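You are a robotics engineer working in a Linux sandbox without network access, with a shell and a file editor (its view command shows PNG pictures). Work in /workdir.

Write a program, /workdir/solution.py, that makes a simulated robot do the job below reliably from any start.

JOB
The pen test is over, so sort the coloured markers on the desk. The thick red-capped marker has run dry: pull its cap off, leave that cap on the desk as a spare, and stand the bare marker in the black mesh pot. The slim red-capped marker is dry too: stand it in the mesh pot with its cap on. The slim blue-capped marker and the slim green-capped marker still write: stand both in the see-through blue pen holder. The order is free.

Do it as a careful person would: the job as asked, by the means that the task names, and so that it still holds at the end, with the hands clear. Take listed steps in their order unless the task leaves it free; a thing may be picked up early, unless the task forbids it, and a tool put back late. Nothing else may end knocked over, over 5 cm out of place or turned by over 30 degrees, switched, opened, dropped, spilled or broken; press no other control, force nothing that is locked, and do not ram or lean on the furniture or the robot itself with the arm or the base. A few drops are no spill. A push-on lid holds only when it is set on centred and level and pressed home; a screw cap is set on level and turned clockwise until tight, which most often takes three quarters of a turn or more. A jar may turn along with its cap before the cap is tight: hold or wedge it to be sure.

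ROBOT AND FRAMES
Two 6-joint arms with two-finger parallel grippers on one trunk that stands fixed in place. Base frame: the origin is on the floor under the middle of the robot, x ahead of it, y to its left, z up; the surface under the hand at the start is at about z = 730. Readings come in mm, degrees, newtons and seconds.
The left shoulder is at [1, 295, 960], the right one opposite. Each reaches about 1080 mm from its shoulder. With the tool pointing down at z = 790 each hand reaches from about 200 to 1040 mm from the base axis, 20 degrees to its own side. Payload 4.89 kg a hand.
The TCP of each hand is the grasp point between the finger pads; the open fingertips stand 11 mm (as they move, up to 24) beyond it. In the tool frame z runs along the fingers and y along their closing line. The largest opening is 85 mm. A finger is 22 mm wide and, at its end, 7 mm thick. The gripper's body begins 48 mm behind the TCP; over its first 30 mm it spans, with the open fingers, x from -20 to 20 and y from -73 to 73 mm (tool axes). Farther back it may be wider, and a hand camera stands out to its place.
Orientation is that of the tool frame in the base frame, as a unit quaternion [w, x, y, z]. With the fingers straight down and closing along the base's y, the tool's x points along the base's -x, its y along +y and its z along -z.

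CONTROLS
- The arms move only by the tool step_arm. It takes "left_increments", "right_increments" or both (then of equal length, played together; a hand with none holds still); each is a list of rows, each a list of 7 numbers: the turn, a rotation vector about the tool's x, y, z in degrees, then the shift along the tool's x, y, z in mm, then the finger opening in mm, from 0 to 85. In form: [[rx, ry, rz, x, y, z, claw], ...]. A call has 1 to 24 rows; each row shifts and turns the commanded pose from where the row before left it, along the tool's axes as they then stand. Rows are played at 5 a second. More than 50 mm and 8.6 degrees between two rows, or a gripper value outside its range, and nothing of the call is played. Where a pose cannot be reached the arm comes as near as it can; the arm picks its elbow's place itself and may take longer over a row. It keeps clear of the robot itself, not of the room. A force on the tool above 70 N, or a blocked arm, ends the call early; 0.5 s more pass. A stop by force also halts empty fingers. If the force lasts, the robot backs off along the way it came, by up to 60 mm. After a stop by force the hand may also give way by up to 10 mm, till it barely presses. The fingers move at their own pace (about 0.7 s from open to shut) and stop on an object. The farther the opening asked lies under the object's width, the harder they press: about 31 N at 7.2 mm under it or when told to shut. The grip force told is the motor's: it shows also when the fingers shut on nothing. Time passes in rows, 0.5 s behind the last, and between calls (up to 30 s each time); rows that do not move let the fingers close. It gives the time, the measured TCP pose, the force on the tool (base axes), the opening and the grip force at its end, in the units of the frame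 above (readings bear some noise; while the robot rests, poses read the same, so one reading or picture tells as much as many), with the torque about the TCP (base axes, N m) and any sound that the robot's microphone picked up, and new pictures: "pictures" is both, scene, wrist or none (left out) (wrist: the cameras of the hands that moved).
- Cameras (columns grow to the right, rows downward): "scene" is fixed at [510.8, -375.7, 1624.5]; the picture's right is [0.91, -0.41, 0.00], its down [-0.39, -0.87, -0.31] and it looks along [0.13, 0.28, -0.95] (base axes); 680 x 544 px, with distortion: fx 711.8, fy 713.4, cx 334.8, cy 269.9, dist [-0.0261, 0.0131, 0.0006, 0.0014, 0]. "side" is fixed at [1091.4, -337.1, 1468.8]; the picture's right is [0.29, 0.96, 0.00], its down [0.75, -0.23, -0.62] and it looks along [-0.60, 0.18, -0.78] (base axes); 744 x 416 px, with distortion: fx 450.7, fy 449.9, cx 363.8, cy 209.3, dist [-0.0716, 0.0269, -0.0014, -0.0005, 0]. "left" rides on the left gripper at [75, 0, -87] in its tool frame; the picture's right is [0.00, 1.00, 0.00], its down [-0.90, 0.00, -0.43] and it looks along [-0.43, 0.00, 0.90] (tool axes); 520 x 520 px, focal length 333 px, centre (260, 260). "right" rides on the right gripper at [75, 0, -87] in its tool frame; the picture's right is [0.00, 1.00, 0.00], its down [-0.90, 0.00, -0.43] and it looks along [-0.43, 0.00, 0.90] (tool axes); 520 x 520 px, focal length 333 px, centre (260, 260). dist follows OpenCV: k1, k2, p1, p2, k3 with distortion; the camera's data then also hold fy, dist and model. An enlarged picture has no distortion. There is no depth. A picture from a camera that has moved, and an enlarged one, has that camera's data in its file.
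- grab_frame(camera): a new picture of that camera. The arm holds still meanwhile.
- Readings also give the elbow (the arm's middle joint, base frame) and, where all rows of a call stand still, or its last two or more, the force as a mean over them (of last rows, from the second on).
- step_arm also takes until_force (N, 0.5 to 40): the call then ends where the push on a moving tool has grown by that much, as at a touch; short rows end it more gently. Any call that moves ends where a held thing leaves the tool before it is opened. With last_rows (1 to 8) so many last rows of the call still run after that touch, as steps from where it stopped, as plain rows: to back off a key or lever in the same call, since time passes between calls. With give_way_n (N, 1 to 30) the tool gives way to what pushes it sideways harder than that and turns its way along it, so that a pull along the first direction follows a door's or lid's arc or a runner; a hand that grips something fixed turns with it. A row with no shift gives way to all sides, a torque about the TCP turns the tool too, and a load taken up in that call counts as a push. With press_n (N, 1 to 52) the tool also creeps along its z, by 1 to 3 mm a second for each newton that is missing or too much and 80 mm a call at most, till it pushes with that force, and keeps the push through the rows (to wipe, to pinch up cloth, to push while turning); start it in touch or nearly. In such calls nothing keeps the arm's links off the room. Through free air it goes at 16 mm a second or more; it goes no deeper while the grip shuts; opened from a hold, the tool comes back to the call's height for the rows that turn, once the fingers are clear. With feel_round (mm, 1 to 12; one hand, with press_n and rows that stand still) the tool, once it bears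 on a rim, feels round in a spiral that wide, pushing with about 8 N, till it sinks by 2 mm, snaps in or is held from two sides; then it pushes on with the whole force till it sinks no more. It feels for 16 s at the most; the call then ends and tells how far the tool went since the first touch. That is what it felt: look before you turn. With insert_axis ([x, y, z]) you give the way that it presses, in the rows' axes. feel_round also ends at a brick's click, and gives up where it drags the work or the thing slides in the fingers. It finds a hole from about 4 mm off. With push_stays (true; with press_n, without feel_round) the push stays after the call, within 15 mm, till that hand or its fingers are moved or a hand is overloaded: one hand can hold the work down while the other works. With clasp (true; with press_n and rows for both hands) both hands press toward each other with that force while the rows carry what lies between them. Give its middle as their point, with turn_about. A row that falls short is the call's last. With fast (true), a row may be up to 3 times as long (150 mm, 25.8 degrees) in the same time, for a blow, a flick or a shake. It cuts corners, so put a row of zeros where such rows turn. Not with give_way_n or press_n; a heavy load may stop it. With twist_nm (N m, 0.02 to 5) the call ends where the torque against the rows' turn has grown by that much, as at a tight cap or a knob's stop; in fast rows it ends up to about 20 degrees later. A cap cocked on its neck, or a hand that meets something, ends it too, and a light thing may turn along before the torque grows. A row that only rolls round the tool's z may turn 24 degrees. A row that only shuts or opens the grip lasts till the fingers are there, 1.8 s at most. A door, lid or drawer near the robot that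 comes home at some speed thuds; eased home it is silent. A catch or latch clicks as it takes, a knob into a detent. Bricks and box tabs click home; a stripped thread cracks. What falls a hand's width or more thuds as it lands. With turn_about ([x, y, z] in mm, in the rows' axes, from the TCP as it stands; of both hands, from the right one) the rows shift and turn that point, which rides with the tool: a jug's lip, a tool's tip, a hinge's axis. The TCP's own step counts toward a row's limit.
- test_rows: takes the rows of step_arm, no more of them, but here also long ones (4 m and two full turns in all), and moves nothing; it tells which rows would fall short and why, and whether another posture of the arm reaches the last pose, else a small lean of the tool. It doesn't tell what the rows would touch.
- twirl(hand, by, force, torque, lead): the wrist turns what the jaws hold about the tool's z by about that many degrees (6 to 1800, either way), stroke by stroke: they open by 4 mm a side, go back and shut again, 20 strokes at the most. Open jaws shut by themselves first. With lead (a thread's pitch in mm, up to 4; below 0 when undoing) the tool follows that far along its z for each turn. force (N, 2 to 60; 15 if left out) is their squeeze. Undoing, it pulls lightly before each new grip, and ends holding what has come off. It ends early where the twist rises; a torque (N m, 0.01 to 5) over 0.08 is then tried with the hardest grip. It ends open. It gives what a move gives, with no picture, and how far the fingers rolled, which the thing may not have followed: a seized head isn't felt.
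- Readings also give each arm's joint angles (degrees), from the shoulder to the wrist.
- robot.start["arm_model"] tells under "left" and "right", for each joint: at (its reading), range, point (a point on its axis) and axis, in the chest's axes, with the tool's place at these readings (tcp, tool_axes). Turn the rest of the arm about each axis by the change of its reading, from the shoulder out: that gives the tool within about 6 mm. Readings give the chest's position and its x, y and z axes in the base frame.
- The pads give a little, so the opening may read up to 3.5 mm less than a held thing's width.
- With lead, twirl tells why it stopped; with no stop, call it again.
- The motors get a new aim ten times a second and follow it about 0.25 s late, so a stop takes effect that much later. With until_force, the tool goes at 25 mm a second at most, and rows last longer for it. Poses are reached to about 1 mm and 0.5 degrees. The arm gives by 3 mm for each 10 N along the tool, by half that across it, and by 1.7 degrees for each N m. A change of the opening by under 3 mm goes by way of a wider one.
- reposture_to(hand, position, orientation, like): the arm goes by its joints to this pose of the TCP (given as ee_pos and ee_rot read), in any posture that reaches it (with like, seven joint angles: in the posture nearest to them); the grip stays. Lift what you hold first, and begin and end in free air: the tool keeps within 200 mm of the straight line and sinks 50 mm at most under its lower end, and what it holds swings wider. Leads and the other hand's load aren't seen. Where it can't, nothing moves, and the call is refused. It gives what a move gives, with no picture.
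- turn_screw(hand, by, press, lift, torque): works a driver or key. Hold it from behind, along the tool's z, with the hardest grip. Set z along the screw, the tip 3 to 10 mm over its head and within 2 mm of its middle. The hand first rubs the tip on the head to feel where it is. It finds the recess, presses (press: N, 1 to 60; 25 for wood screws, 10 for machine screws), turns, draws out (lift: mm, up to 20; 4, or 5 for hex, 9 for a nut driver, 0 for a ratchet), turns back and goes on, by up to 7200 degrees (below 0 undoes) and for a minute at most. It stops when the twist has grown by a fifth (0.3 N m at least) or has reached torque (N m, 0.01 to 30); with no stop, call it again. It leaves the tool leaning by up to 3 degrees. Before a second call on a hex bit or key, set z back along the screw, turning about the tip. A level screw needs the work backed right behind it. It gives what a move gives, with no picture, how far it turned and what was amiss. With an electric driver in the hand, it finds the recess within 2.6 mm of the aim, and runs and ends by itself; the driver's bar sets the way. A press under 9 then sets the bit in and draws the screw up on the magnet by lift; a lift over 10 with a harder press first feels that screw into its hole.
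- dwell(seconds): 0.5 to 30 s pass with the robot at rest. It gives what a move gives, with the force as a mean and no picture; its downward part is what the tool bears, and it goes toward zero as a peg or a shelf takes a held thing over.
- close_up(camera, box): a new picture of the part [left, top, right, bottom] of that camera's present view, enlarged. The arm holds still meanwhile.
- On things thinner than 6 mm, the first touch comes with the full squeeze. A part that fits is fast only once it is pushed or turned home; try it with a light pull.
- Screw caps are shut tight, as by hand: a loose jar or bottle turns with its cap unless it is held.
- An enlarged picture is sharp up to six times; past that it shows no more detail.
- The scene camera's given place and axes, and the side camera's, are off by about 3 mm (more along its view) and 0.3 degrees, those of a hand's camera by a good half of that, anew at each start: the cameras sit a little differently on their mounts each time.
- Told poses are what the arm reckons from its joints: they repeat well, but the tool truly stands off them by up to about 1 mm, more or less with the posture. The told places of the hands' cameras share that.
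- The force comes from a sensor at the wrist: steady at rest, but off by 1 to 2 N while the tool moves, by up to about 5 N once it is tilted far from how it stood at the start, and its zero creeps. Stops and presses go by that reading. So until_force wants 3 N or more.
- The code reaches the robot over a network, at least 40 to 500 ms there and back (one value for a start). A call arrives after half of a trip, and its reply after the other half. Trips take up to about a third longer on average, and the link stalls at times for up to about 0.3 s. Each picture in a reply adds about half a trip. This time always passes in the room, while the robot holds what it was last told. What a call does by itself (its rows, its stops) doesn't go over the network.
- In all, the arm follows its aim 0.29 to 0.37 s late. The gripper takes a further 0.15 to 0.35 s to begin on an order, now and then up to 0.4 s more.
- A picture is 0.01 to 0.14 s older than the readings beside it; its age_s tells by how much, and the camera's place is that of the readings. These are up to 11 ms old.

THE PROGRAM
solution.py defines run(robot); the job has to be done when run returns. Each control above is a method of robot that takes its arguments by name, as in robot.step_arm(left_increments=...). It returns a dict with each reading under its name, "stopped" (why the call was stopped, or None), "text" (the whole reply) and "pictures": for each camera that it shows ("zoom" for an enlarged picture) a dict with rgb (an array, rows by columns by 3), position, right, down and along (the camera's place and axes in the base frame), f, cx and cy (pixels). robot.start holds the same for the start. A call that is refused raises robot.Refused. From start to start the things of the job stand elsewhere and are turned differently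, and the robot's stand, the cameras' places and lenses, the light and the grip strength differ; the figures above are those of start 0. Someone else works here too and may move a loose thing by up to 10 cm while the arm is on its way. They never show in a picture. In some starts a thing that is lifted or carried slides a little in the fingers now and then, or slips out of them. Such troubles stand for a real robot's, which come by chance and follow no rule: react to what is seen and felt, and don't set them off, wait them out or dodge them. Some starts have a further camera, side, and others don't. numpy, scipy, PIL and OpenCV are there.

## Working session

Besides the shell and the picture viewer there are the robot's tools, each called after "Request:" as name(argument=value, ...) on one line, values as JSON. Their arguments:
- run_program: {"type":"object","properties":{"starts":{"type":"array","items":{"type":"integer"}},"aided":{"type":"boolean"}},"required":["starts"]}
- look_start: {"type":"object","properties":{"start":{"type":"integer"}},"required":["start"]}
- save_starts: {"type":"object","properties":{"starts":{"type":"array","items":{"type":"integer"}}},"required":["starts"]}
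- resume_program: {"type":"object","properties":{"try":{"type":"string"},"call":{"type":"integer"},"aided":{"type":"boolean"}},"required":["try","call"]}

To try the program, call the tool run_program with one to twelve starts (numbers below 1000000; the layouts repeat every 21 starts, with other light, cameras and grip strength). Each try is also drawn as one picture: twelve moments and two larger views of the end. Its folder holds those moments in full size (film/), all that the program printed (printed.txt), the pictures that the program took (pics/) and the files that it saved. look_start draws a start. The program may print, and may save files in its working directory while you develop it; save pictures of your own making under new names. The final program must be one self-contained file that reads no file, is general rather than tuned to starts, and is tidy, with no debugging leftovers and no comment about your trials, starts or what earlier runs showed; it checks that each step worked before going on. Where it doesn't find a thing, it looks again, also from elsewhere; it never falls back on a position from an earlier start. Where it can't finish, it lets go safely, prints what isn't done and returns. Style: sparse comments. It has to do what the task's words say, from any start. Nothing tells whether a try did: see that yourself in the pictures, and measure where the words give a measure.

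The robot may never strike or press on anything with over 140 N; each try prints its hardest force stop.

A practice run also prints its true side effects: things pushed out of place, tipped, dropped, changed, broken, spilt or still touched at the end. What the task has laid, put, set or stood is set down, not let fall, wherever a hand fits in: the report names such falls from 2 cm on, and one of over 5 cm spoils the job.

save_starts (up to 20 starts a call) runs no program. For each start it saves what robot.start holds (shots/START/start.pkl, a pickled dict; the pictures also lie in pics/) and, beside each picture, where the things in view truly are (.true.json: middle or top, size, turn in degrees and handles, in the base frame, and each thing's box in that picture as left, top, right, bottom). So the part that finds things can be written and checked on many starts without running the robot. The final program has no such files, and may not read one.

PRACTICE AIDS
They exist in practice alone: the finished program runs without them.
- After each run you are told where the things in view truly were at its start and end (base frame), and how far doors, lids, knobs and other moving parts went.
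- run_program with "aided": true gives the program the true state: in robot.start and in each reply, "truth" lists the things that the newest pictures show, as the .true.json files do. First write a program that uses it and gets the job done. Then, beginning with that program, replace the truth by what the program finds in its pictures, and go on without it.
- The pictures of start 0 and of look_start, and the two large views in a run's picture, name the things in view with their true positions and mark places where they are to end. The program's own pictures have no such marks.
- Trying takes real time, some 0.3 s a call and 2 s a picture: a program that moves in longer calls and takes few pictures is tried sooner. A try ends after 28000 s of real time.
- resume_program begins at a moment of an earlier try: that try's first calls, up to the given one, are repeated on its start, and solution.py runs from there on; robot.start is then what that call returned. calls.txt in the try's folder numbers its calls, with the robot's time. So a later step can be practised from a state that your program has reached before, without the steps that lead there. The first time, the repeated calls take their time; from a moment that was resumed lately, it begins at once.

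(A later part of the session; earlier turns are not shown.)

Request:
run_program(starts=[210,211,212,213,214,215,216,217,218,219,220,221])

```text
start 210: the program ran to its end; ended at 453 s after 263 calls; force stops 0; side effects: none; picture: runs/014_start210/film.png
truly, at the start (base frame, mm): red ink slim permanent marker middle [696.0, -200.0, 737.0], turned -90.0 degrees; reject pot top [683.0, -102.0, 734.0], turned -69.0 degrees; green ink slim permanent marker middle [606.0, -217.0, 737.0], turned -90.0 degrees; pen holder top [849.0, -185.0, 734.0], turned -180.0 degrees; blue ink slim permanent marker middle [676.0, -380.0, 737.0], turned -90.0 degrees; red ink permanent marker middle [675.0, -22.0, 738.0], turned -91.0 degrees; desk top top [720.0, 71.0, 730.0], turned -180.0 degrees; refillable permanent marker cap middle [668.0, 64.0, 738.0], turned 117.0 degrees; black ink refillable permanent marker middle [714.0, 87.0, 738.0], turned 117.0 degrees; rubber stamp middle [690.0, 220.0, 769.0], turned -160.0 degrees; permanent marker cap middle [727.0, -23.0, 738.0], turned -91.0 degrees; mesh pen pot middle [683.0, -102.0, 779.0], turned -69.0 degrees; slim permanent marker cap middle [859.0, -57.0, 737.0], turned 28.0 degrees; fineliner cap middle [844.0, -82.0, 736.0], turned 29.0 degrees; slim whiteboard marker cap middle [893.0, -14.0, 737.0], turned 20.0 degrees; block of packing slips middle [840.0, 275.0, 735.0], turned -172.0 degrees
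truly, at the end (base frame, mm): red ink slim permanent marker middle [687.0, -123.0, 797.0], turned -99.0 degrees; reject pot top [683.0, -102.0, 734.0], turned -69.0 degrees; green ink slim permanent marker middle [874.0, -187.0, 799.0], turned -150.0 degrees; pen holder top [849.0, -185.0, 734.0], turned 180.0 degrees; blue ink slim permanent marker middle [855.0, -161.0, 799.0], turned 11.0 degrees; red ink permanent marker middle [702.0, -97.0, 798.0], turned -43.0 degrees; desk top top [720.0, 71.0, 730.0], turned -180.0 degrees; slim permanent marker cap middle [687.0, -123.0, 849.0], turned -99.0 degrees; rubber stamp middle [690.0, 220.0, 769.0], turned -160.0 degrees; permanent marker cap middle [568.0, 61.0, 738.0], turned -31.0 degrees; refillable permanent marker cap middle [668.0, 64.0, 738.0], turned 117.0 degrees; ink pad middle [700.0, 360.0, 738.0], turned -180.0 degrees; mesh pen pot middle [683.0, -102.0, 779.0], turned -69.0 degrees; black ink refillable permanent marker middle [714.0, 87.0, 738.0], turned 117.0 degrees; slim permanent marker cap middle [856.0, -160.0, 850.0], turned 11.0 degrees; slim permanent marker cap middle [874.0, -187.0, 850.0], turned -150.0 degrees
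truly, parts that move: click pen button slides from 0 (shut) to 8 (open) mm: -0 at the start, -0 to -0 on the way, -0 at the end
Looking again: the slim blue marker left the fingers

start 211: the program ran to its end; ended at 341 s after 211 calls; force stops 0; side effects: none; picture: runs/014_start211/film.png
truly, at the start (base frame, mm): red ink slim permanent marker middle [646.0, -250.0, 737.0], turned -90.0 degrees; reject pot top [493.0, -83.0, 734.0], turned 62.0 degrees; green ink slim permanent marker middle [556.0, -267.0, 737.0], turned -90.0 degrees; pen holder top [799.0, -235.0, 734.0], turned -180.0 degrees; blue ink slim permanent marker middle [626.0, -430.0, 737.0], turned -90.0 degrees; red ink permanent marker middle [625.0, -72.0, 738.0], turned -91.0 degrees; desk top top [670.0, 21.0, 730.0], turned -180.0 degrees; rubber stamp middle [640.0, 170.0, 769.0], turned -160.0 degrees; black ink refillable permanent marker middle [664.0, 37.0, 738.0], turned 117.0 degrees; refillable permanent marker cap middle [618.0, 14.0, 738.0], turned 117.0 degrees; permanent marker cap middle [677.0, -73.0, 738.0], turned -91.0 degrees; block of packing slips middle [790.0, 225.0, 735.0], turned -172.0 degrees; mesh pen pot middle [493.0, -83.0, 779.0], turned 62.0 degrees; slim whiteboard marker cap middle [843.0, -64.0, 737.0], turned 20.0 degrees; slim permanent marker cap middle [809.0, -107.0, 737.0], turned 28.0 degrees; fineliner cap middle [794.0, -132.0, 736.0], turned 29.0 degrees
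truly, at the end (base frame, mm): red ink slim permanent marker middle [493.0, -71.0, 793.0], turned 23.0 degrees; reject pot top [493.0, -83.0, 734.0], turned 62.0 degrees; green ink slim permanent marker middle [826.0, -237.0, 799.0], turned -75.0 degrees; pen holder top [799.0, -235.0, 734.0], turned 180.0 degrees; blue ink slim permanent marker middle [803.0, -208.0, 799.0], turned -75.0 degrees; red ink permanent marker middle [513.0, -83.0, 798.0], turned -56.0 degrees; desk top top [670.0, 21.0, 730.0], turned -180.0 degrees; rubber stamp middle [640.0, 170.0, 769.0], turned -160.0 degrees; slim permanent marker cap middle [507.0, -51.0, 839.0], turned 23.0 degrees; ink pad middle [650.0, 310.0, 738.0], turned -180.0 degrees; slim permanent marker cap middle [803.0, -209.0, 850.0], turned -75.0 degrees; mesh pen pot middle [493.0, -83.0, 779.0], turned 62.0 degrees; slim permanent marker cap middle [826.0, -238.0, 850.0], turned -75.0 degrees; marker refill pot middle [650.0, 460.0, 765.0], turned -120.0 degrees; refillable permanent marker cap middle [618.0, 14.0, 738.0], turned 117.0 degrees; black ink refillable permanent marker middle [664.0, 37.0, 738.0], turned 117.0 degrees
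truly, parts that move: click pen button slides from 0 (shut) to 8 (open) mm: -0 at the start, -0 to -0 on the way, -0 at the end

start 212: the program ran to its end; ended at 456 s after 247 calls; force stops 0; side effects: none; picture: runs/014_start212/film.png
truly, at the start (base frame, mm): red ink slim permanent marker middle [746.0, -200.0, 737.0], turned -90.0 degrees; reject pot top [783.0, -120.0, 734.0], turned -76.0 degrees; green ink slim permanent marker middle [656.0, -217.0, 737.0], turned -90.0 degrees; pen holder top [899.0, -185.0, 734.0], turned -180.0 degrees; blue ink slim permanent marker middle [726.0, -380.0, 737.0], turned -90.0 degrees; red ink permanent marker middle [725.0, -22.0, 738.0], turned -91.0 degrees; desk top top [770.0, 71.0, 730.0], turned -180.0 degrees; refillable permanent marker cap middle [718.0, 64.0, 738.0], turned 117.0 degrees; black ink refillable permanent marker middle [764.0, 87.0, 738.0], turned 117.0 degrees; permanent marker cap middle [777.0, -23.0, 738.0], turned -91.0 degrees; rubber stamp middle [740.0, 220.0, 769.0], turned -160.0 degrees; mesh pen pot middle [783.0, -120.0, 779.0], turned -76.0 degrees; slim permanent marker cap middle [707.0, -218.0, 737.0], turned -90.0 degrees; fineliner cap middle [894.0, -82.0, 736.0], turned 29.0 degrees; slim permanent marker cap middle [909.0, -57.0, 737.0], turned 28.0 degrees; slim permanent marker cap middle [797.0, -201.0, 736.0], turned -90.0 degrees
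truly, at the end (base frame, mm): red ink slim permanent marker middle [765.0, -133.0, 797.0], turned -163.0 degrees; reject pot top [783.0, -120.0, 734.0], turned -77.0 degrees; green ink slim permanent marker middle [904.0, -160.0, 799.0], turned -150.0 degrees; pen holder top [899.0, -185.0, 734.0], turned 180.0 degrees; blue ink slim permanent marker middle [925.0, -188.0, 799.0], turned -60.0 degrees; red ink permanent marker middle [792.0, -119.0, 798.0], turned -56.0 degrees; desk top top [770.0, 71.0, 730.0], turned -180.0 degrees; permanent marker cap middle [627.0, 94.0, 738.0], turned -29.0 degrees; rubber stamp middle [740.0, 220.0, 769.0], turned -160.0 degrees; slim permanent marker cap middle [764.0, -133.0, 849.0], turned -163.0 degrees; refillable permanent marker cap middle [718.0, 64.0, 738.0], turned 117.0 degrees; ink pad middle [750.0, 360.0, 738.0], turned -180.0 degrees; black ink refillable permanent marker middle [764.0, 87.0, 738.0], turned 117.0 degrees; mesh pen pot middle [783.0, -120.0, 779.0], turned -77.0 degrees
truly, parts that move: click pen button slides from 0 (shut) to 8 (open) mm: -0 at the start, -0 to -0 on the way, -0 at the end
Looking again: the slim red marker left the fingers

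start 213: the program ran to its end; ended at 329 s after 202 calls; force stops 0; side effects: none; picture: runs/014_start213/film.png
truly, at the start (base frame, mm): red ink slim permanent marker middle [746.0, -200.0, 737.0], turned -90.0 degrees; reject pot top [714.0, -112.0, 734.0], turned 138.0 degrees; green ink slim permanent marker middle [656.0, -217.0, 737.0], turned -90.0 degrees; pen holder top [899.0, -185.0, 734.0], turned -180.0 degrees; blue ink slim permanent marker middle [726.0, -380.0, 737.0], turned -90.0 degrees; red ink permanent marker middle [725.0, -22.0, 738.0], turned -91.0 degrees; desk top top [770.0, 71.0, 730.0], turned -180.0 degrees; slim permanent marker cap middle [777.0, -381.0, 737.0], turned -90.0 degrees; slim permanent marker cap middle [707.0, -218.0, 737.0], turned -90.0 degrees; refillable permanent marker cap middle [718.0, 64.0, 738.0], turned 117.0 degrees; mesh pen pot middle [714.0, -112.0, 779.0], turned 138.0 degrees; curled top note middle [887.0, -321.0, 759.0], its own corners [[930.0, -316.0, 790.0], [846.0, -337.0, 790.0], [849.0, -345.0, 736.0], [932.0, -325.0, 736.0]], 37% lying open; slim permanent marker cap middle [797.0, -201.0, 736.0], turned -90.0 degrees; black ink refillable permanent marker middle [764.0, 87.0, 738.0], turned 117.0 degrees; click pen middle [880.0, -312.0, 740.0], turned 104.0 degrees; permanent marker cap middle [777.0, -23.0, 738.0], turned -91.0 degrees
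truly, at the end (base frame, mm): red ink slim permanent marker middle [695.0, -124.0, 797.0], turned -52.0 degrees; reject pot top [714.0, -112.0, 734.0], turned 138.0 degrees; green ink slim permanent marker middle [925.0, -189.0, 799.0], turned -76.0 degrees; pen holder top [899.0, -185.0, 734.0], turned -180.0 degrees; blue ink slim permanent marker middle [903.0, -162.0, 799.0], turned -61.0 degrees; red ink permanent marker middle [733.0, -118.0, 798.0], turned -74.0 degrees; desk top top [770.0, 71.0, 730.0], turned -180.0 degrees; slim permanent marker cap middle [695.0, -124.0, 849.0], turned -52.0 degrees; permanent marker cap middle [630.0, 93.0, 738.0], turned -30.0 degrees; rubber stamp middle [740.0, 220.0, 769.0], turned -160.0 degrees; mesh pen pot middle [714.0, -112.0, 779.0], turned 138.0 degrees; refillable permanent marker cap middle [718.0, 64.0, 738.0], turned 117.0 degrees; ink pad middle [750.0, 360.0, 738.0], turned -180.0 degrees; black ink refillable permanent marker middle [764.0, 87.0, 738.0], turned 117.0 degrees
truly, parts that move: click pen button slides from 0 (shut) to 8 (open) mm: -0 at the start, -0 to -0 on the way, -0 at the end

start 214: the program ran to its end; ended at 360 s after 219 calls; force stops 0; side effects: none; picture: runs/014_start214/film.png
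truly, at the start (base frame, mm): red ink slim permanent marker middle [746.0, -200.0, 737.0], turned -90.0 degrees; reject pot top [767.0, -118.0, 734.0], turned -162.0 degrees; green ink slim permanent marker middle [656.0, -217.0, 737.0], turned -90.0 degrees; pen holder top [899.0, -185.0, 734.0], turned -180.0 degrees; blue ink slim permanent marker middle [726.0, -380.0, 737.0], turned -90.0 degrees; red ink permanent marker middle [725.0, -22.0, 738.0], turned -91.0 degrees; desk top top [770.0, 71.0, 730.0], turned -180.0 degrees; refillable permanent marker cap middle [718.0, 64.0, 738.0], turned 117.0 degrees; black ink refillable permanent marker middle [764.0, 87.0, 738.0], turned 117.0 degrees; rubber stamp middle [740.0, 220.0, 769.0], turned -160.0 degrees; permanent marker cap middle [777.0, -23.0, 738.0], turned -91.0 degrees; mesh pen pot middle [767.0, -118.0, 779.0], turned -162.0 degrees; slim permanent marker cap middle [707.0, -218.0, 737.0], turned -90.0 degrees; slim permanent marker cap middle [777.0, -381.0, 737.0], turned -90.0 degrees
truly, at the end (base frame, mm): red ink slim permanent marker middle [750.0, -130.0, 797.0], turned -50.0 degrees; reject pot top [767.0, -118.0, 734.0], turned -162.0 degrees; green ink slim permanent marker middle [923.0, -188.0, 799.0], turned -46.0 degrees; pen holder top [899.0, -185.0, 734.0], turned -180.0 degrees; blue ink slim permanent marker middle [901.0, -160.0, 799.0], turned -60.0 degrees; red ink permanent marker middle [787.0, -122.0, 798.0], turned -72.0 degrees; desk top top [770.0, 71.0, 730.0], turned -180.0 degrees; permanent marker cap middle [630.0, 91.0, 738.0], turned -31.0 degrees; slim permanent marker cap middle [750.0, -130.0, 849.0], turned -50.0 degrees; rubber stamp middle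 [740.0, 220.0, 769.0], turned -160.0 degrees; refillable permanent marker cap middle [718.0, 64.0, 738.0], turned 117.0 degrees; ink pad middle [750.0, 360.0, 738.0], turned -180.0 degrees; black ink refillable permanent marker middle [764.0, 87.0, 738.0], turned 117.0 degrees; mesh pen pot middle [767.0, -118.0, 779.0], turned -162.0 degrees
truly, parts that move: click pen button slides from 0 (shut) to 8 (open) mm: -0 at the start, -0 to -0 on the way, -0 at the end

start 215: the program ran to its end; ended at 323 s after 202 calls; force stops 0; side effects: none; picture: runs/014_start215/film.png
truly, at the start (base frame, mm): red ink slim permanent marker middle [646.0, -200.0, 737.0], turned -90.0 degrees; reject pot top [800.0, 134.0, 734.0], turned 19.0 degrees; green ink slim permanent marker middle [556.0, -217.0, 737.0], turned -90.0 degrees; pen holder top [799.0, -185.0, 734.0], turned -180.0 degrees; blue ink slim permanent marker middle [626.0, -380.0, 737.0], turned -90.0 degrees; red ink permanent marker middle [625.0, -22.0, 738.0], turned -91.0 degrees; desk top top [670.0, 71.0, 730.0], turned -180.0 degrees; refillable permanent marker cap middle [618.0, 64.0, 738.0], turned 117.0 degrees; slim permanent marker cap middle [607.0, -218.0, 737.0], turned -90.0 degrees; black ink refillable permanent marker middle [664.0, 87.0, 738.0], turned 117.0 degrees; rubber stamp middle [640.0, 220.0, 769.0], turned -160.0 degrees; slim permanent marker cap middle [677.0, -381.0, 737.0], turned -90.0 degrees; permanent marker cap middle [677.0, -23.0, 738.0], turned -91.0 degrees; mesh pen pot middle [800.0, 134.0, 779.0], turned 19.0 degrees; slim permanent marker cap middle [697.0, -201.0, 736.0], turned -90.0 degrees; curled top note middle [787.0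, -321.0, 759.0], its own corners [[830.0, -316.0, 790.0], [746.0, -337.0, 790.0], [749.0, -345.0, 736.0], [832.0, -325.0, 736.0]], 37% lying open
truly, at the end (base frame, mm): red ink slim permanent marker middle [808.0, 114.0, 797.0], turned 52.0 degrees; reject pot top [800.0, 134.0, 734.0], turned 19.0 degrees; green ink slim permanent marker middle [824.0, -187.0, 799.0], turned -75.0 degrees; pen holder top [799.0, -185.0, 734.0], turned -180.0 degrees; blue ink slim permanent marker middle [804.0, -157.0, 799.0], turned -60.0 degrees; red ink permanent marker middle [798.0, 133.0, 798.0], turned -71.0 degrees; desk top top [670.0, 71.0, 730.0], turned -180.0 degrees; rubber stamp middle [640.0, 220.0, 769.0], turned -160.0 degrees; ink pad middle [650.0, 360.0, 738.0], turned -180.0 degrees; refillable permanent marker cap middle [618.0, 64.0, 738.0], turned 117.0 degrees; slim permanent marker cap middle [809.0, 115.0, 849.0], turned 52.0 degrees; black ink refillable permanent marker middle [664.0, 87.0, 738.0], turned 117.0 degrees; slim permanent marker cap middle [804.0, -158.0, 850.0], turned -60.0 degrees; slim permanent marker cap middle [824.0, -188.0, 850.0], turned -75.0 degrees; curled top note middle [787.0, -321.0, 759.0], its own corners [[830.0, -316.0, 790.0], [746.0, -337.0, 790.0], [749.0, -345.0, 736.0], [832.0, -325.0, 736.0]], 37% lying open; permanent marker cap middle [641.0, -111.0, 738.0], turned -91.0 degrees
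truly, parts that move: click pen button slides from 0 (shut) to 8 (open) mm: -0 at the start, -0 to -0 on the way, -0 at the end

start 216: the program ran to its end; ended at 294 s after 185 calls; force stops 0; side effects: none; picture: runs/014_start216/film.png
truly, at the start (base frame, mm): red ink slim permanent marker middle [696.0, -200.0, 737.0], turned -90.0 degrees; reject pot top [665.0, -126.0, 734.0], turned -102.0 degrees; green ink slim permanent marker middle [606.0, -217.0, 737.0], turned -90.0 degrees; pen holder top [968.0, -341.0, 734.0], turned 149.0 degrees; blue ink slim permanent marker middle [676.0, -380.0, 737.0], turned -90.0 degrees; red ink permanent marker middle [675.0, -22.0, 738.0], turned -91.0 degrees; desk top top [720.0, 71.0, 730.0], turned -180.0 degrees; refillable permanent marker cap middle [668.0, 64.0, 738.0], turned 117.0 degrees; black ink refillable permanent marker middle [714.0, 87.0, 738.0], turned 117.0 degrees; permanent marker cap middle [727.0, -23.0, 738.0], turned -91.0 degrees; rubber stamp middle [690.0, 220.0, 769.0], turned -160.0 degrees; mesh pen pot middle [665.0, -126.0, 779.0], turned -102.0 degrees; slim permanent marker cap middle [859.0, -57.0, 737.0], turned 28.0 degrees; slim whiteboard marker cap middle [893.0, -14.0, 737.0], turned 20.0 degrees; slim permanent marker cap middle [657.0, -218.0, 737.0], turned -90.0 degrees; slim permanent marker cap middle [727.0, -381.0, 737.0], turned -90.0 degrees
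truly, at the end (base frame, mm): red ink slim permanent marker middle [682.0, -138.0, 797.0], turned 82.0 degrees; green ink slim permanent marker middle [990.0, -357.0, 799.0], turned -120.0 degrees; pen holder top [968.0, -341.0, 734.0], turned 149.0 degrees; blue ink slim permanent marker middle [986.0, -321.0, 799.0], turned -120.0 degrees; red ink permanent marker middle [663.0, -127.0, 798.0], turned -42.0 degrees; desk top top [720.0, 71.0, 730.0], turned -180.0 degrees; slim permanent marker cap middle [682.0, -137.0, 849.0], turned 82.0 degrees; rubber stamp middle [690.0, 220.0, 769.0], turned -160.0 degrees; mesh pen pot middle [665.0, -126.0, 779.0], turned -102.0 degrees; refillable permanent marker cap middle [668.0, 64.0, 738.0], turned 117.0 degrees; ink pad middle [700.0, 360.0, 738.0], turned -180.0 degrees; permanent marker cap middle [537.0, -72.0, 738.0], turned -150.0 degrees; black ink refillable permanent marker middle [714.0, 87.0, 738.0], turned 117.0 degrees; curled top note middle [837.0, -321.0, 759.0], its own corners [[880.0, -316.0, 790.0], [796.0, -337.0, 790.0], [799.0, -345.0, 736.0], [882.0, -325.0, 736.0]], 37% lying open; marker refill pot middle [700.0, 510.0, 765.0], turned -120.0 degrees
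truly, parts that move: click pen button slides from 0 (shut) to 8 (open) mm: -0 at the start, -0 to -0 on the way, -0 at the end

start 217: the program ran to its end; ended at 398 s after 245 calls; force stops 0; side effects: none; picture: runs/014_start217/film.png
truly, at the start (base frame, mm): red ink slim permanent marker middle [696.0, -200.0, 737.0], turned -90.0 degrees; reject pot top [700.0, -122.0, 734.0], turned 81.0 degrees; green ink slim permanent marker middle [606.0, -217.0, 737.0], turned -90.0 degrees; pen holder top [849.0, -185.0, 734.0], turned -180.0 degrees; blue ink slim permanent marker middle [676.0, -380.0, 737.0], turned -90.0 degrees; red ink permanent marker middle [675.0, -22.0, 738.0], turned -91.0 degrees; desk top top [720.0, 71.0, 730.0], turned -180.0 degrees; refillable permanent marker cap middle [668.0, 64.0, 738.0], turned 117.0 degrees; black ink refillable permanent marker middle [714.0, 87.0, 738.0], turned 117.0 degrees; permanent marker cap middle [727.0, -23.0, 738.0], turned -91.0 degrees; mesh pen pot middle [700.0, -122.0, 779.0], turned 81.0 degrees; rubber stamp middle [690.0, 220.0, 769.0], turned -160.0 degrees; fineliner cap middle [844.0, -82.0, 736.0], turned 29.0 degrees; slim permanent marker cap middle [657.0, -218.0, 737.0], turned -90.0 degrees; slim permanent marker cap middle [859.0, -57.0, 737.0], turned 28.0 degrees; slim whiteboard marker cap middle [893.0, -14.0, 737.0], turned 20.0 degrees
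truly, at the end (base frame, mm): red ink slim permanent marker middle [683.0, -136.0, 797.0], turned -60.0 degrees; reject pot top [700.0, -122.0, 734.0], turned 81.0 degrees; green ink slim permanent marker middle [876.0, -189.0, 799.0], turned -60.0 degrees; pen holder top [849.0, -185.0, 734.0], turned 180.0 degrees; blue ink slim permanent marker middle [855.0, -160.0, 799.0], turned -75.0 degrees; red ink permanent marker middle [700.0, -122.0, 798.0], turned -41.0 degrees; desk top top [720.0, 71.0, 730.0], turned -180.0 degrees; slim permanent marker cap middle [684.0, -136.0, 849.0], turned -60.0 degrees; rubber stamp middle [690.0, 220.0, 769.0], turned -160.0 degrees; permanent marker cap middle [567.0, 61.0, 738.0], turned -30.0 degrees; refillable permanent marker cap middle [668.0, 64.0, 738.0], turned 117.0 degrees; ink pad middle [700.0, 360.0, 738.0], turned -180.0 degrees; mesh pen pot middle [700.0, -122.0, 779.0], turned 81.0 degrees; black ink refillable permanent marker middle [714.0, 87.0, 738.0], turned 117.0 degrees; slim permanent marker cap middle [855.0, -161.0, 850.0], turned -75.0 degrees; curled top note middle [837.0, -321.0, 759.0], its own corners [[880.0, -316.0, 790.0], [796.0, -337.0, 790.0], [799.0, -345.0, 736.0], [882.0, -325.0, 736.0]], 37% lying open
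truly, parts that move: click pen button slides from 0 (shut) to 8 (open) mm: -0 at the start, -0 to -0 on the way, -0 at the end
Looking again: the slim red marker left the fingers

start 218: the program ran to its end; ended at 308 s after 202 calls; force stops 0; side effects: none; picture: runs/014_start218/film.png
truly, at the start (base frame, mm): red ink slim permanent marker middle [696.0, -250.0, 737.0], turned -90.0 degrees; reject pot top [923.0, 74.0, 734.0], turned -79.0 degrees; green ink slim permanent marker middle [606.0, -267.0, 737.0], turned -90.0 degrees; pen holder top [849.0, -235.0, 734.0], turned -180.0 degrees; blue ink slim permanent marker middle [676.0, -430.0, 737.0], turned -90.0 degrees; red ink permanent marker middle [675.0, -72.0, 738.0], turned -91.0 degrees; desk top top [720.0, 21.0, 730.0], turned -180.0 degrees; slim permanent marker cap middle [657.0, -268.0, 737.0], turned -90.0 degrees; slim permanent marker cap middle [727.0, -431.0, 737.0], turned -90.0 degrees; slim permanent marker cap middle [747.0, -251.0, 736.0], turned -90.0 degrees; refillable permanent marker cap middle [668.0, 14.0, 738.0], turned 117.0 degrees; rubber stamp middle [690.0, 170.0, 769.0], turned -160.0 degrees; black ink refillable permanent marker middle [714.0, 37.0, 738.0], turned 117.0 degrees; curled top note middle [837.0, -371.0, 759.0], its own corners [[880.0, -366.0, 790.0], [796.0, -387.0, 790.0], [799.0, -395.0, 736.0], [882.0, -375.0, 736.0]], 37% lying open; permanent marker cap middle [727.0, -73.0, 738.0], turned -91.0 degrees; click pen middle [830.0, -362.0, 740.0], turned 104.0 degrees
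truly, at the end (base frame, mm): red ink slim permanent marker middle [908.0, 64.0, 797.0], turned 21.0 degrees; reject pot top [923.0, 74.0, 734.0], turned -80.0 degrees; green ink slim permanent marker middle [876.0, -240.0, 799.0], turned -90.0 degrees; pen holder top [849.0, -235.0, 734.0], turned -180.0 degrees; blue ink slim permanent marker middle [855.0, -209.0, 799.0], turned -105.0 degrees; red ink permanent marker middle [927.0, 77.0, 798.0], turned -41.0 degrees; desk top top [720.0, 21.0, 730.0], turned -180.0 degrees; rubber stamp middle [690.0, 170.0, 769.0], turned -160.0 degrees; ink pad middle [700.0, 310.0, 738.0], turned -180.0 degrees; permanent marker cap middle [703.0, -170.0, 738.0], turned -91.0 degrees; slim permanent marker cap middle [855.0, -209.0, 850.0], turned -105.0 degrees; refillable permanent marker cap middle [668.0, 14.0, 738.0], turned 117.0 degrees; marker refill pot middle [700.0, 460.0, 765.0], turned -120.0 degrees; slim permanent marker cap middle [876.0, -240.0, 850.0], turned -90.0 degrees; black ink refillable permanent marker middle [714.0, 37.0, 738.0], turned 117.0 degrees; curled top note middle [837.0, -371.0, 759.0], its own corners [[880.0, -366.0, 790.0], [796.0, -387.0, 790.0], [799.0, -395.0, 736.0], [882.0, -375.0, 736.0]], 37% lying open
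truly, parts that move: click pen button slides from 0 (shut) to 8 (open) mm: -0 at the start, -0 to -0 on the way, -0 at the end

start 219: the program ran to its end; ended at 378 s after 221 calls; force stops 0; side effects: none; picture: runs/014_start219/film.png
truly, at the start (base frame, mm): red ink slim permanent marker middle [746.0, -250.0, 737.0], turned -90.0 degrees; reject pot top [767.0, -178.0, 734.0], turned -180.0 degrees; green ink slim permanent marker middle [656.0, -267.0, 737.0], turned -90.0 degrees; pen holder top [899.0, -235.0, 734.0], turned -180.0 degrees; blue ink slim permanent marker middle [726.0, -430.0, 737.0], turned -90.0 degrees; red ink permanent marker middle [725.0, -72.0, 738.0], turned -91.0 degrees; desk top top [770.0, 21.0, 730.0], turned -180.0 degrees; refillable permanent marker cap middle [718.0, 14.0, 738.0], turned 117.0 degrees; black ink refillable permanent marker middle [764.0, 37.0, 738.0], turned 117.0 degrees; rubber stamp middle [740.0, 170.0, 769.0], turned -160.0 degrees; permanent marker cap middle [777.0, -73.0, 738.0], turned -91.0 degrees; mesh pen pot middle [767.0, -178.0, 779.0], turned -180.0 degrees; slim permanent marker cap middle [707.0, -268.0, 737.0], turned -90.0 degrees; slim permanent marker cap middle [777.0, -431.0, 737.0], turned -90.0 degrees
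truly, at the end (base frame, mm): red ink slim permanent marker middle [756.0, -162.0, 797.0], turned -113.0 degrees; reject pot top [767.0, -178.0, 734.0], turned -180.0 degrees; green ink slim permanent marker middle [926.0, -239.0, 799.0], turned -60.0 degrees; pen holder top [899.0, -235.0, 734.0], turned -180.0 degrees; blue ink slim permanent marker middle [900.0, -259.0, 799.0], turned -44.0 degrees; red ink permanent marker middle [767.0, -180.0, 798.0], turned -43.0 degrees; desk top top [770.0, 21.0, 730.0], turned -180.0 degrees; slim permanent marker cap middle [756.0, -162.0, 849.0], turned -113.0 degrees; permanent marker cap middle [624.0, -163.0, 738.0], turned -150.0 degrees; rubber stamp middle [740.0, 170.0, 769.0], turned -160.0 degrees; ink pad middle [750.0, 310.0, 738.0], turned -180.0 degrees; mesh pen pot middle [767.0, -178.0, 779.0], turned -180.0 degrees; refillable permanent marker cap middle [718.0, 14.0, 738.0], turned 117.0 degrees; marker refill pot middle [750.0, 460.0, 765.0], turned -120.0 degrees; slim permanent marker cap middle [900.0, -260.0, 850.0], turned -44.0 degrees
truly, parts that move: click pen button slides from 0 (shut) to 8 (open) mm: -0 at the start, -0 to -0 on the way, -0 at the end

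start 220: the program ran to its end; ended at 333 s after 204 calls; force stops 0; side effects: none; picture: runs/014_start220/film.png
truly, at the start (base frame, mm): red ink slim permanent marker middle [746.0, -250.0, 737.0], turned -90.0 degrees; reject pot top [755.0, -139.0, 734.0], turned 95.0 degrees; green ink slim permanent marker middle [656.0, -267.0, 737.0], turned -90.0 degrees; blue ink slim permanent marker middle [726.0, -430.0, 737.0], turned -90.0 degrees; red ink permanent marker middle [725.0, -72.0, 738.0], turned -91.0 degrees; desk top top [770.0, 21.0, 730.0], turned -180.0 degrees; slim permanent marker cap middle [777.0, -431.0, 737.0], turned -90.0 degrees; refillable permanent marker cap middle [718.0, 14.0, 738.0], turned 117.0 degrees; slim permanent marker cap middle [707.0, -268.0, 737.0], turned -90.0 degrees; mesh pen pot middle [755.0, -139.0, 779.0], turned 95.0 degrees; black ink refillable permanent marker middle [764.0, 37.0, 738.0], turned 117.0 degrees; rubber stamp middle [740.0, 170.0, 769.0], turned -160.0 degrees; permanent marker cap middle [777.0, -73.0, 738.0], turned -91.0 degrees; slim permanent marker cap middle [797.0, -251.0, 736.0], turned -90.0 degrees; curled top note middle [887.0, -371.0, 759.0], its own corners [[930.0, -366.0, 790.0], [846.0, -387.0, 790.0], [849.0, -395.0, 736.0], [932.0, -375.0, 736.0]], 37% lying open; click pen middle [880.0, -362.0, 740.0], turned 104.0 degrees
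truly, at the end (base frame, mm): red ink slim permanent marker middle [748.0, -149.0, 797.0], turned 7.0 degrees; reject pot top [755.0, -139.0, 734.0], turned 95.0 degrees; green ink slim permanent marker middle [922.0, -239.0, 799.0], turned -60.0 degrees; pen holder top [899.0, -235.0, 734.0], turned 180.0 degrees; blue ink slim permanent marker middle [874.0, -231.0, 799.0], turned -59.0 degrees; red ink permanent marker middle [774.0, -141.0, 798.0], turned -77.0 degrees; desk top top [770.0, 21.0, 730.0], turned -180.0 degrees; slim permanent marker cap middle [749.0, -149.0, 849.0], turned 7.0 degrees; permanent marker cap middle [625.0, -164.0, 738.0], turned -153.0 degrees; rubber stamp middle [740.0, 170.0, 769.0], turned -160.0 degrees; ink pad middle [750.0, 310.0, 738.0], turned -180.0 degrees; mesh pen pot middle [755.0, -139.0, 779.0], turned 95.0 degrees; slim permanent marker cap middle [874.0, -232.0, 850.0], turned -59.0 degrees; refillable permanent marker cap middle [718.0, 14.0, 738.0], turned 117.0 degrees; marker refill pot middle [750.0, 460.0, 765.0], turned -120.0 degrees
truly, parts that move: click pen button slides from 0 (shut) to 8 (open) mm: -0 at the start, -0 to -0 on the way, -0 at the end

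start 221: the program ran to its end; ended at 317 s after 202 calls; force stops 0; side effects: none; picture: runs/014_start221/film.png
truly, at the start (base frame, mm): red ink slim permanent marker middle [745.0, -200.0, 737.0], turned -90.0 degrees; reject pot top [925.0, 130.0, 734.0], turned 5.0 degrees; green ink slim permanent marker middle [655.0, -218.0, 737.0], turned -90.0 degrees; pen holder top [899.0, -185.0, 734.0], turned 180.0 degrees; blue ink slim permanent marker middle [725.0, -380.0, 737.0], turned -90.0 degrees; red ink permanent marker middle [725.0, -22.0, 738.0], turned -91.0 degrees; desk top top [770.0, 71.0, 730.0], turned 180.0 degrees; refillable permanent marker cap middle [718.0, 64.0, 738.0], turned 117.0 degrees; black ink refillable permanent marker middle [764.0, 87.0, 738.0], turned 117.0 degrees; rubber stamp middle [740.0, 220.0, 769.0], turned -160.0 degrees; permanent marker cap middle [777.0, -23.0, 738.0], turned -91.0 degrees; slim permanent marker cap middle [776.0, -381.0, 737.0], turned -90.0 degrees; slim permanent marker cap middle [707.0, -218.0, 737.0], turned -90.0 degrees; mesh pen pot middle [925.0, 130.0, 779.0], turned 5.0 degrees; curled top note middle [887.0, -322.0, 759.0], its own corners [[930.0, -317.0, 790.0], [846.0, -337.0, 790.0], [848.0, -346.0, 736.0], [932.0, -325.0, 736.0]], 37% lying open; click pen middle [880.0, -313.0, 740.0], turned 104.0 degrees
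truly, at the end (base frame, mm): red ink slim permanent marker middle [900.0, 128.0, 797.0], turned -64.0 degrees; reject pot top [925.0, 130.0, 734.0], turned 5.0 degrees; green ink slim permanent marker middle [922.0, -187.0, 799.0], turned -90.0 degrees; pen holder top [899.0, -185.0, 734.0], turned 180.0 degrees; blue ink slim permanent marker middle [900.0, -158.0, 799.0], turned -121.0 degrees; red ink permanent marker middle [921.0, 126.0, 798.0], turned -40.0 degrees; desk top top [770.0, 71.0, 730.0], turned 180.0 degrees; rubber stamp middle [740.0, 220.0, 769.0], turned -160.0 degrees; refillable permanent marker cap middle [718.0, 64.0, 738.0], turned 117.0 degrees; ink pad middle [750.0, 360.0, 738.0], turned 180.0 degrees; black ink refillable permanent marker middle [764.0, 87.0, 738.0], turned 117.0 degrees; permanent marker cap middle [736.0, -112.0, 738.0], turned -91.0 degrees
truly, parts that move: click pen button slides from 0 (shut) to 8 (open) mm: -0 at the start, -0 to -0 on the way, -0 at the end
```

View /workdir/runs/014_start211/film.png

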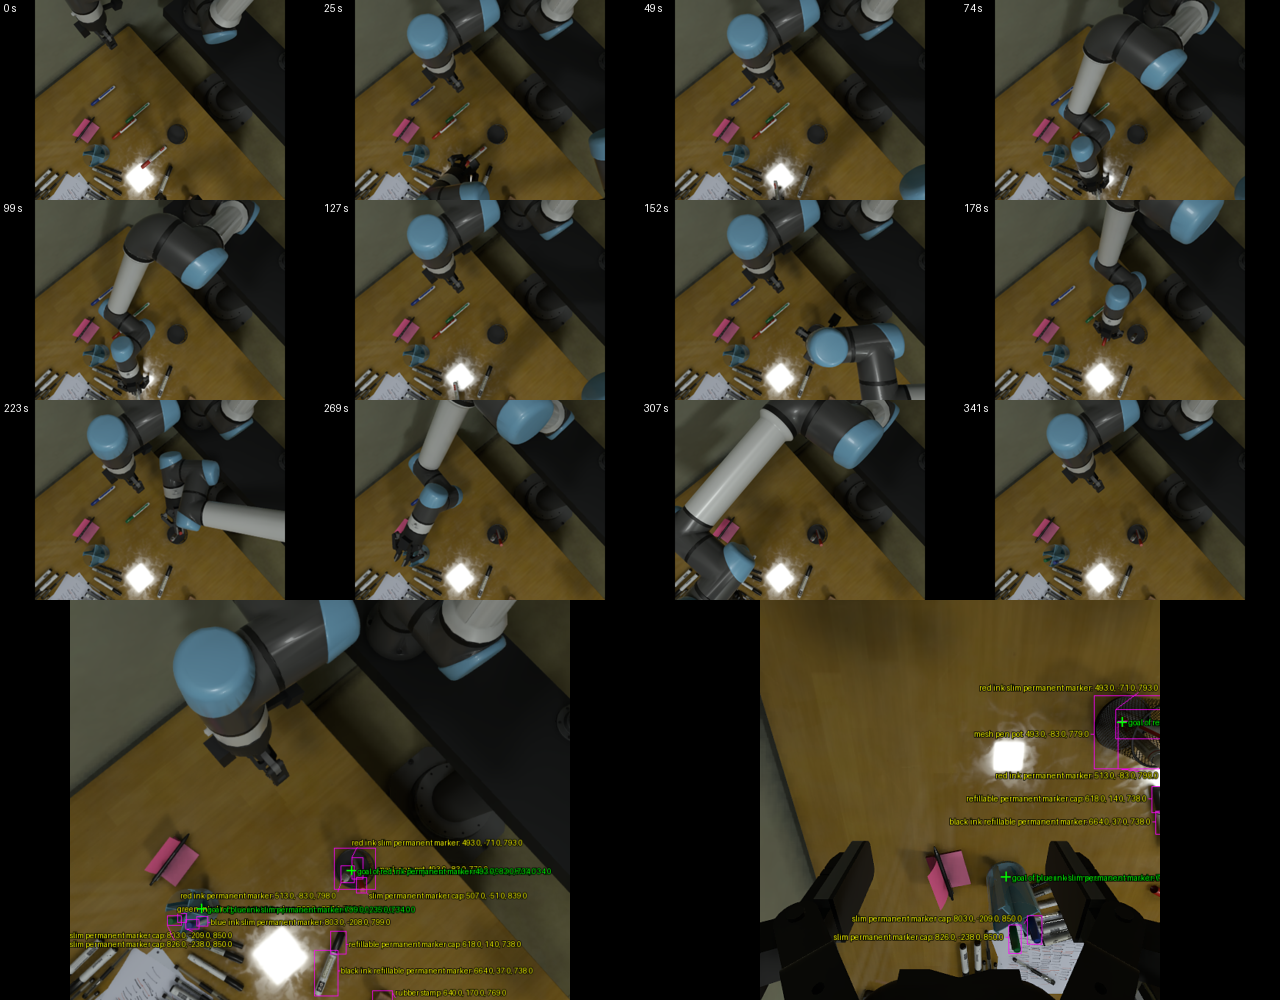

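```bash
cd /workdir; cmp solution.py dev/clean.py && echo same; ls runs/014_start211 runs/014_start211/film; for d in runs/014_*; do echo $d; cat $d/printed.txt; done; wc -l /tmp/f1.txt; grep "FAIL\|KNOCK\|no clear\|no place\|short" /tmp/f1.txt | cut -c1-330 | head -30
```

```text
same
runs/014_start211:
calls.txt
film
film.png
pics
printed.txt
solution.py

runs/014_start211/film:
00_0s.png
01_25s.png
02_49s.png
03_74s.png
04_99s.png
05_127s.png
06_152s.png
07_178s.png
08_223s.png
09_269s.png
10_307s.png
11_341s.png
runs/014_start210
Looking again: the slim blue marker left the fingers
runs/014_start211
runs/014_start212
Looking again: the slim red marker left the fingers
runs/014_start213
runs/014_start214
runs/014_start215
runs/014_start216
runs/014_start217
Looking again: the slim red marker left the fingers
runs/014_start218
runs/014_start219
runs/014_start220
runs/014_start221
102 /tmp/f1.txt
```

```bash
cd /workdir; ls runs/014_start211/pics | tr '\n' ' '; echo; cat runs/014_start211/calls.txt | head -5
```

```text
000_left.json 000_left.png 000_right.json 000_right.png 000_scene.json 000_scene.png 000_side.json 000_side.png 005_left.json 005_left.png 009_right.json 009_right.png 011_left.json 011_left.png 012_right.json 012_right.png 013_scene.json 013_scene.png 014_side.json 014_side.png 017_left.json 017_left.png 021_left.json 021_left.png 040_right.json 040_right.png 044_right.json 044_right.png 052_left.json 052_left.png 056_left.json 056_left.png 081_left.json 081_left.png 084_left.json 084_left.png 094_left.json 094_left.png 095_scene.json 095_scene.png 096_side.json 096_side.png 099_left.json 099_left.png 102_left.json 102_left.png 108_left.json 108_left.png 109_scene.json 109_scene.png 110_side.json 110_side.png 114_right.json 114_right.png 117_right.json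 117_right.png 135_left.json 135_left.png 138_left.json 138_left.png 147_left.json 147_left.png 148_scene.json 148_scene.png 149_side.json 149_side.png 152_left.json 152_left.png 154_left.json 154_left.png 160_left.json 160_left.png 161_scene.json 161_scene.png 162_side.json 162_side.png 165_right.json 165_right.png 168_right.json 168_right.png 177_right.json 177_right.png 178_scene.json 178_scene.png 179_side.json 179_side.png 182_right.json 182_right.png 184_right.json 184_right.png 190_right.json 190_right.png 191_scene.json 191_scene.png 192_side.json 192_side.png 195_right.json 195_right.png 198_right.json 198_right.png 207_right.json 207_right.png 208_scene.json 208_scene.png 209_side.json 209_side.png 212_right.json 212_right.png 214_right.json 214_right.png 217_right.json 217_right.png 218_scene.json 218_scene.png 219_side.json 219_side.png 222_right.json 222_right.png 229_right.json 229_right.png 230_scene.json 230_scene.png 231_side.json 231_side.png 234_left.json 234_left.png 237_right.json 237_right.png 239_left.json 239_left.png 240_right.json 240_right.png 241_scene.json 241_scene.png 242_side.json 242_side.png 
1 2.0 s step_arm
2 3.5 s step_arm
3 6.8 s step_arm
4 6.9 s grab_frame
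5 10.2 s step_arm
```

```bash
cd /workdir; cat > dev/last.py <<'E'
import sys, glob
from PIL import Image, ImageDraw
def tile(run):
    ims=[]
    for cam,k in (("left",-2),("right",-2)):
        f=sorted(glob.glob(f"/workdir/runs/{run}/pics/*_{cam}.png"))[k]
        im=Image.open(f).convert("RGB").point(lambda v:int(255*(v/255)**0.7))
        ImageDraw.Draw(im).text((4,4),f"{run} {f.split('/')[-1]}",fill=(255,255,0))
        ims.append(im)
    return ims
ims=sum((tile(r) for r in sys.argv[1:]),[])
cols=4 if len(ims)>2 else 2
S=520 if len(ims)<=2 else 440
out=Image.new("RGB",(cols*S,S*((len(ims)+cols-1)//cols)))
for i,im in enumerate(ims): out.paste(im.resize((S,S)),(i%cols*S,i//cols*S))
out.save("/workdir/dev/out.png")
E
python3 dev/last.py 014_start211 014_start210 014_start212 014_start217
```

```text
(no output)
```

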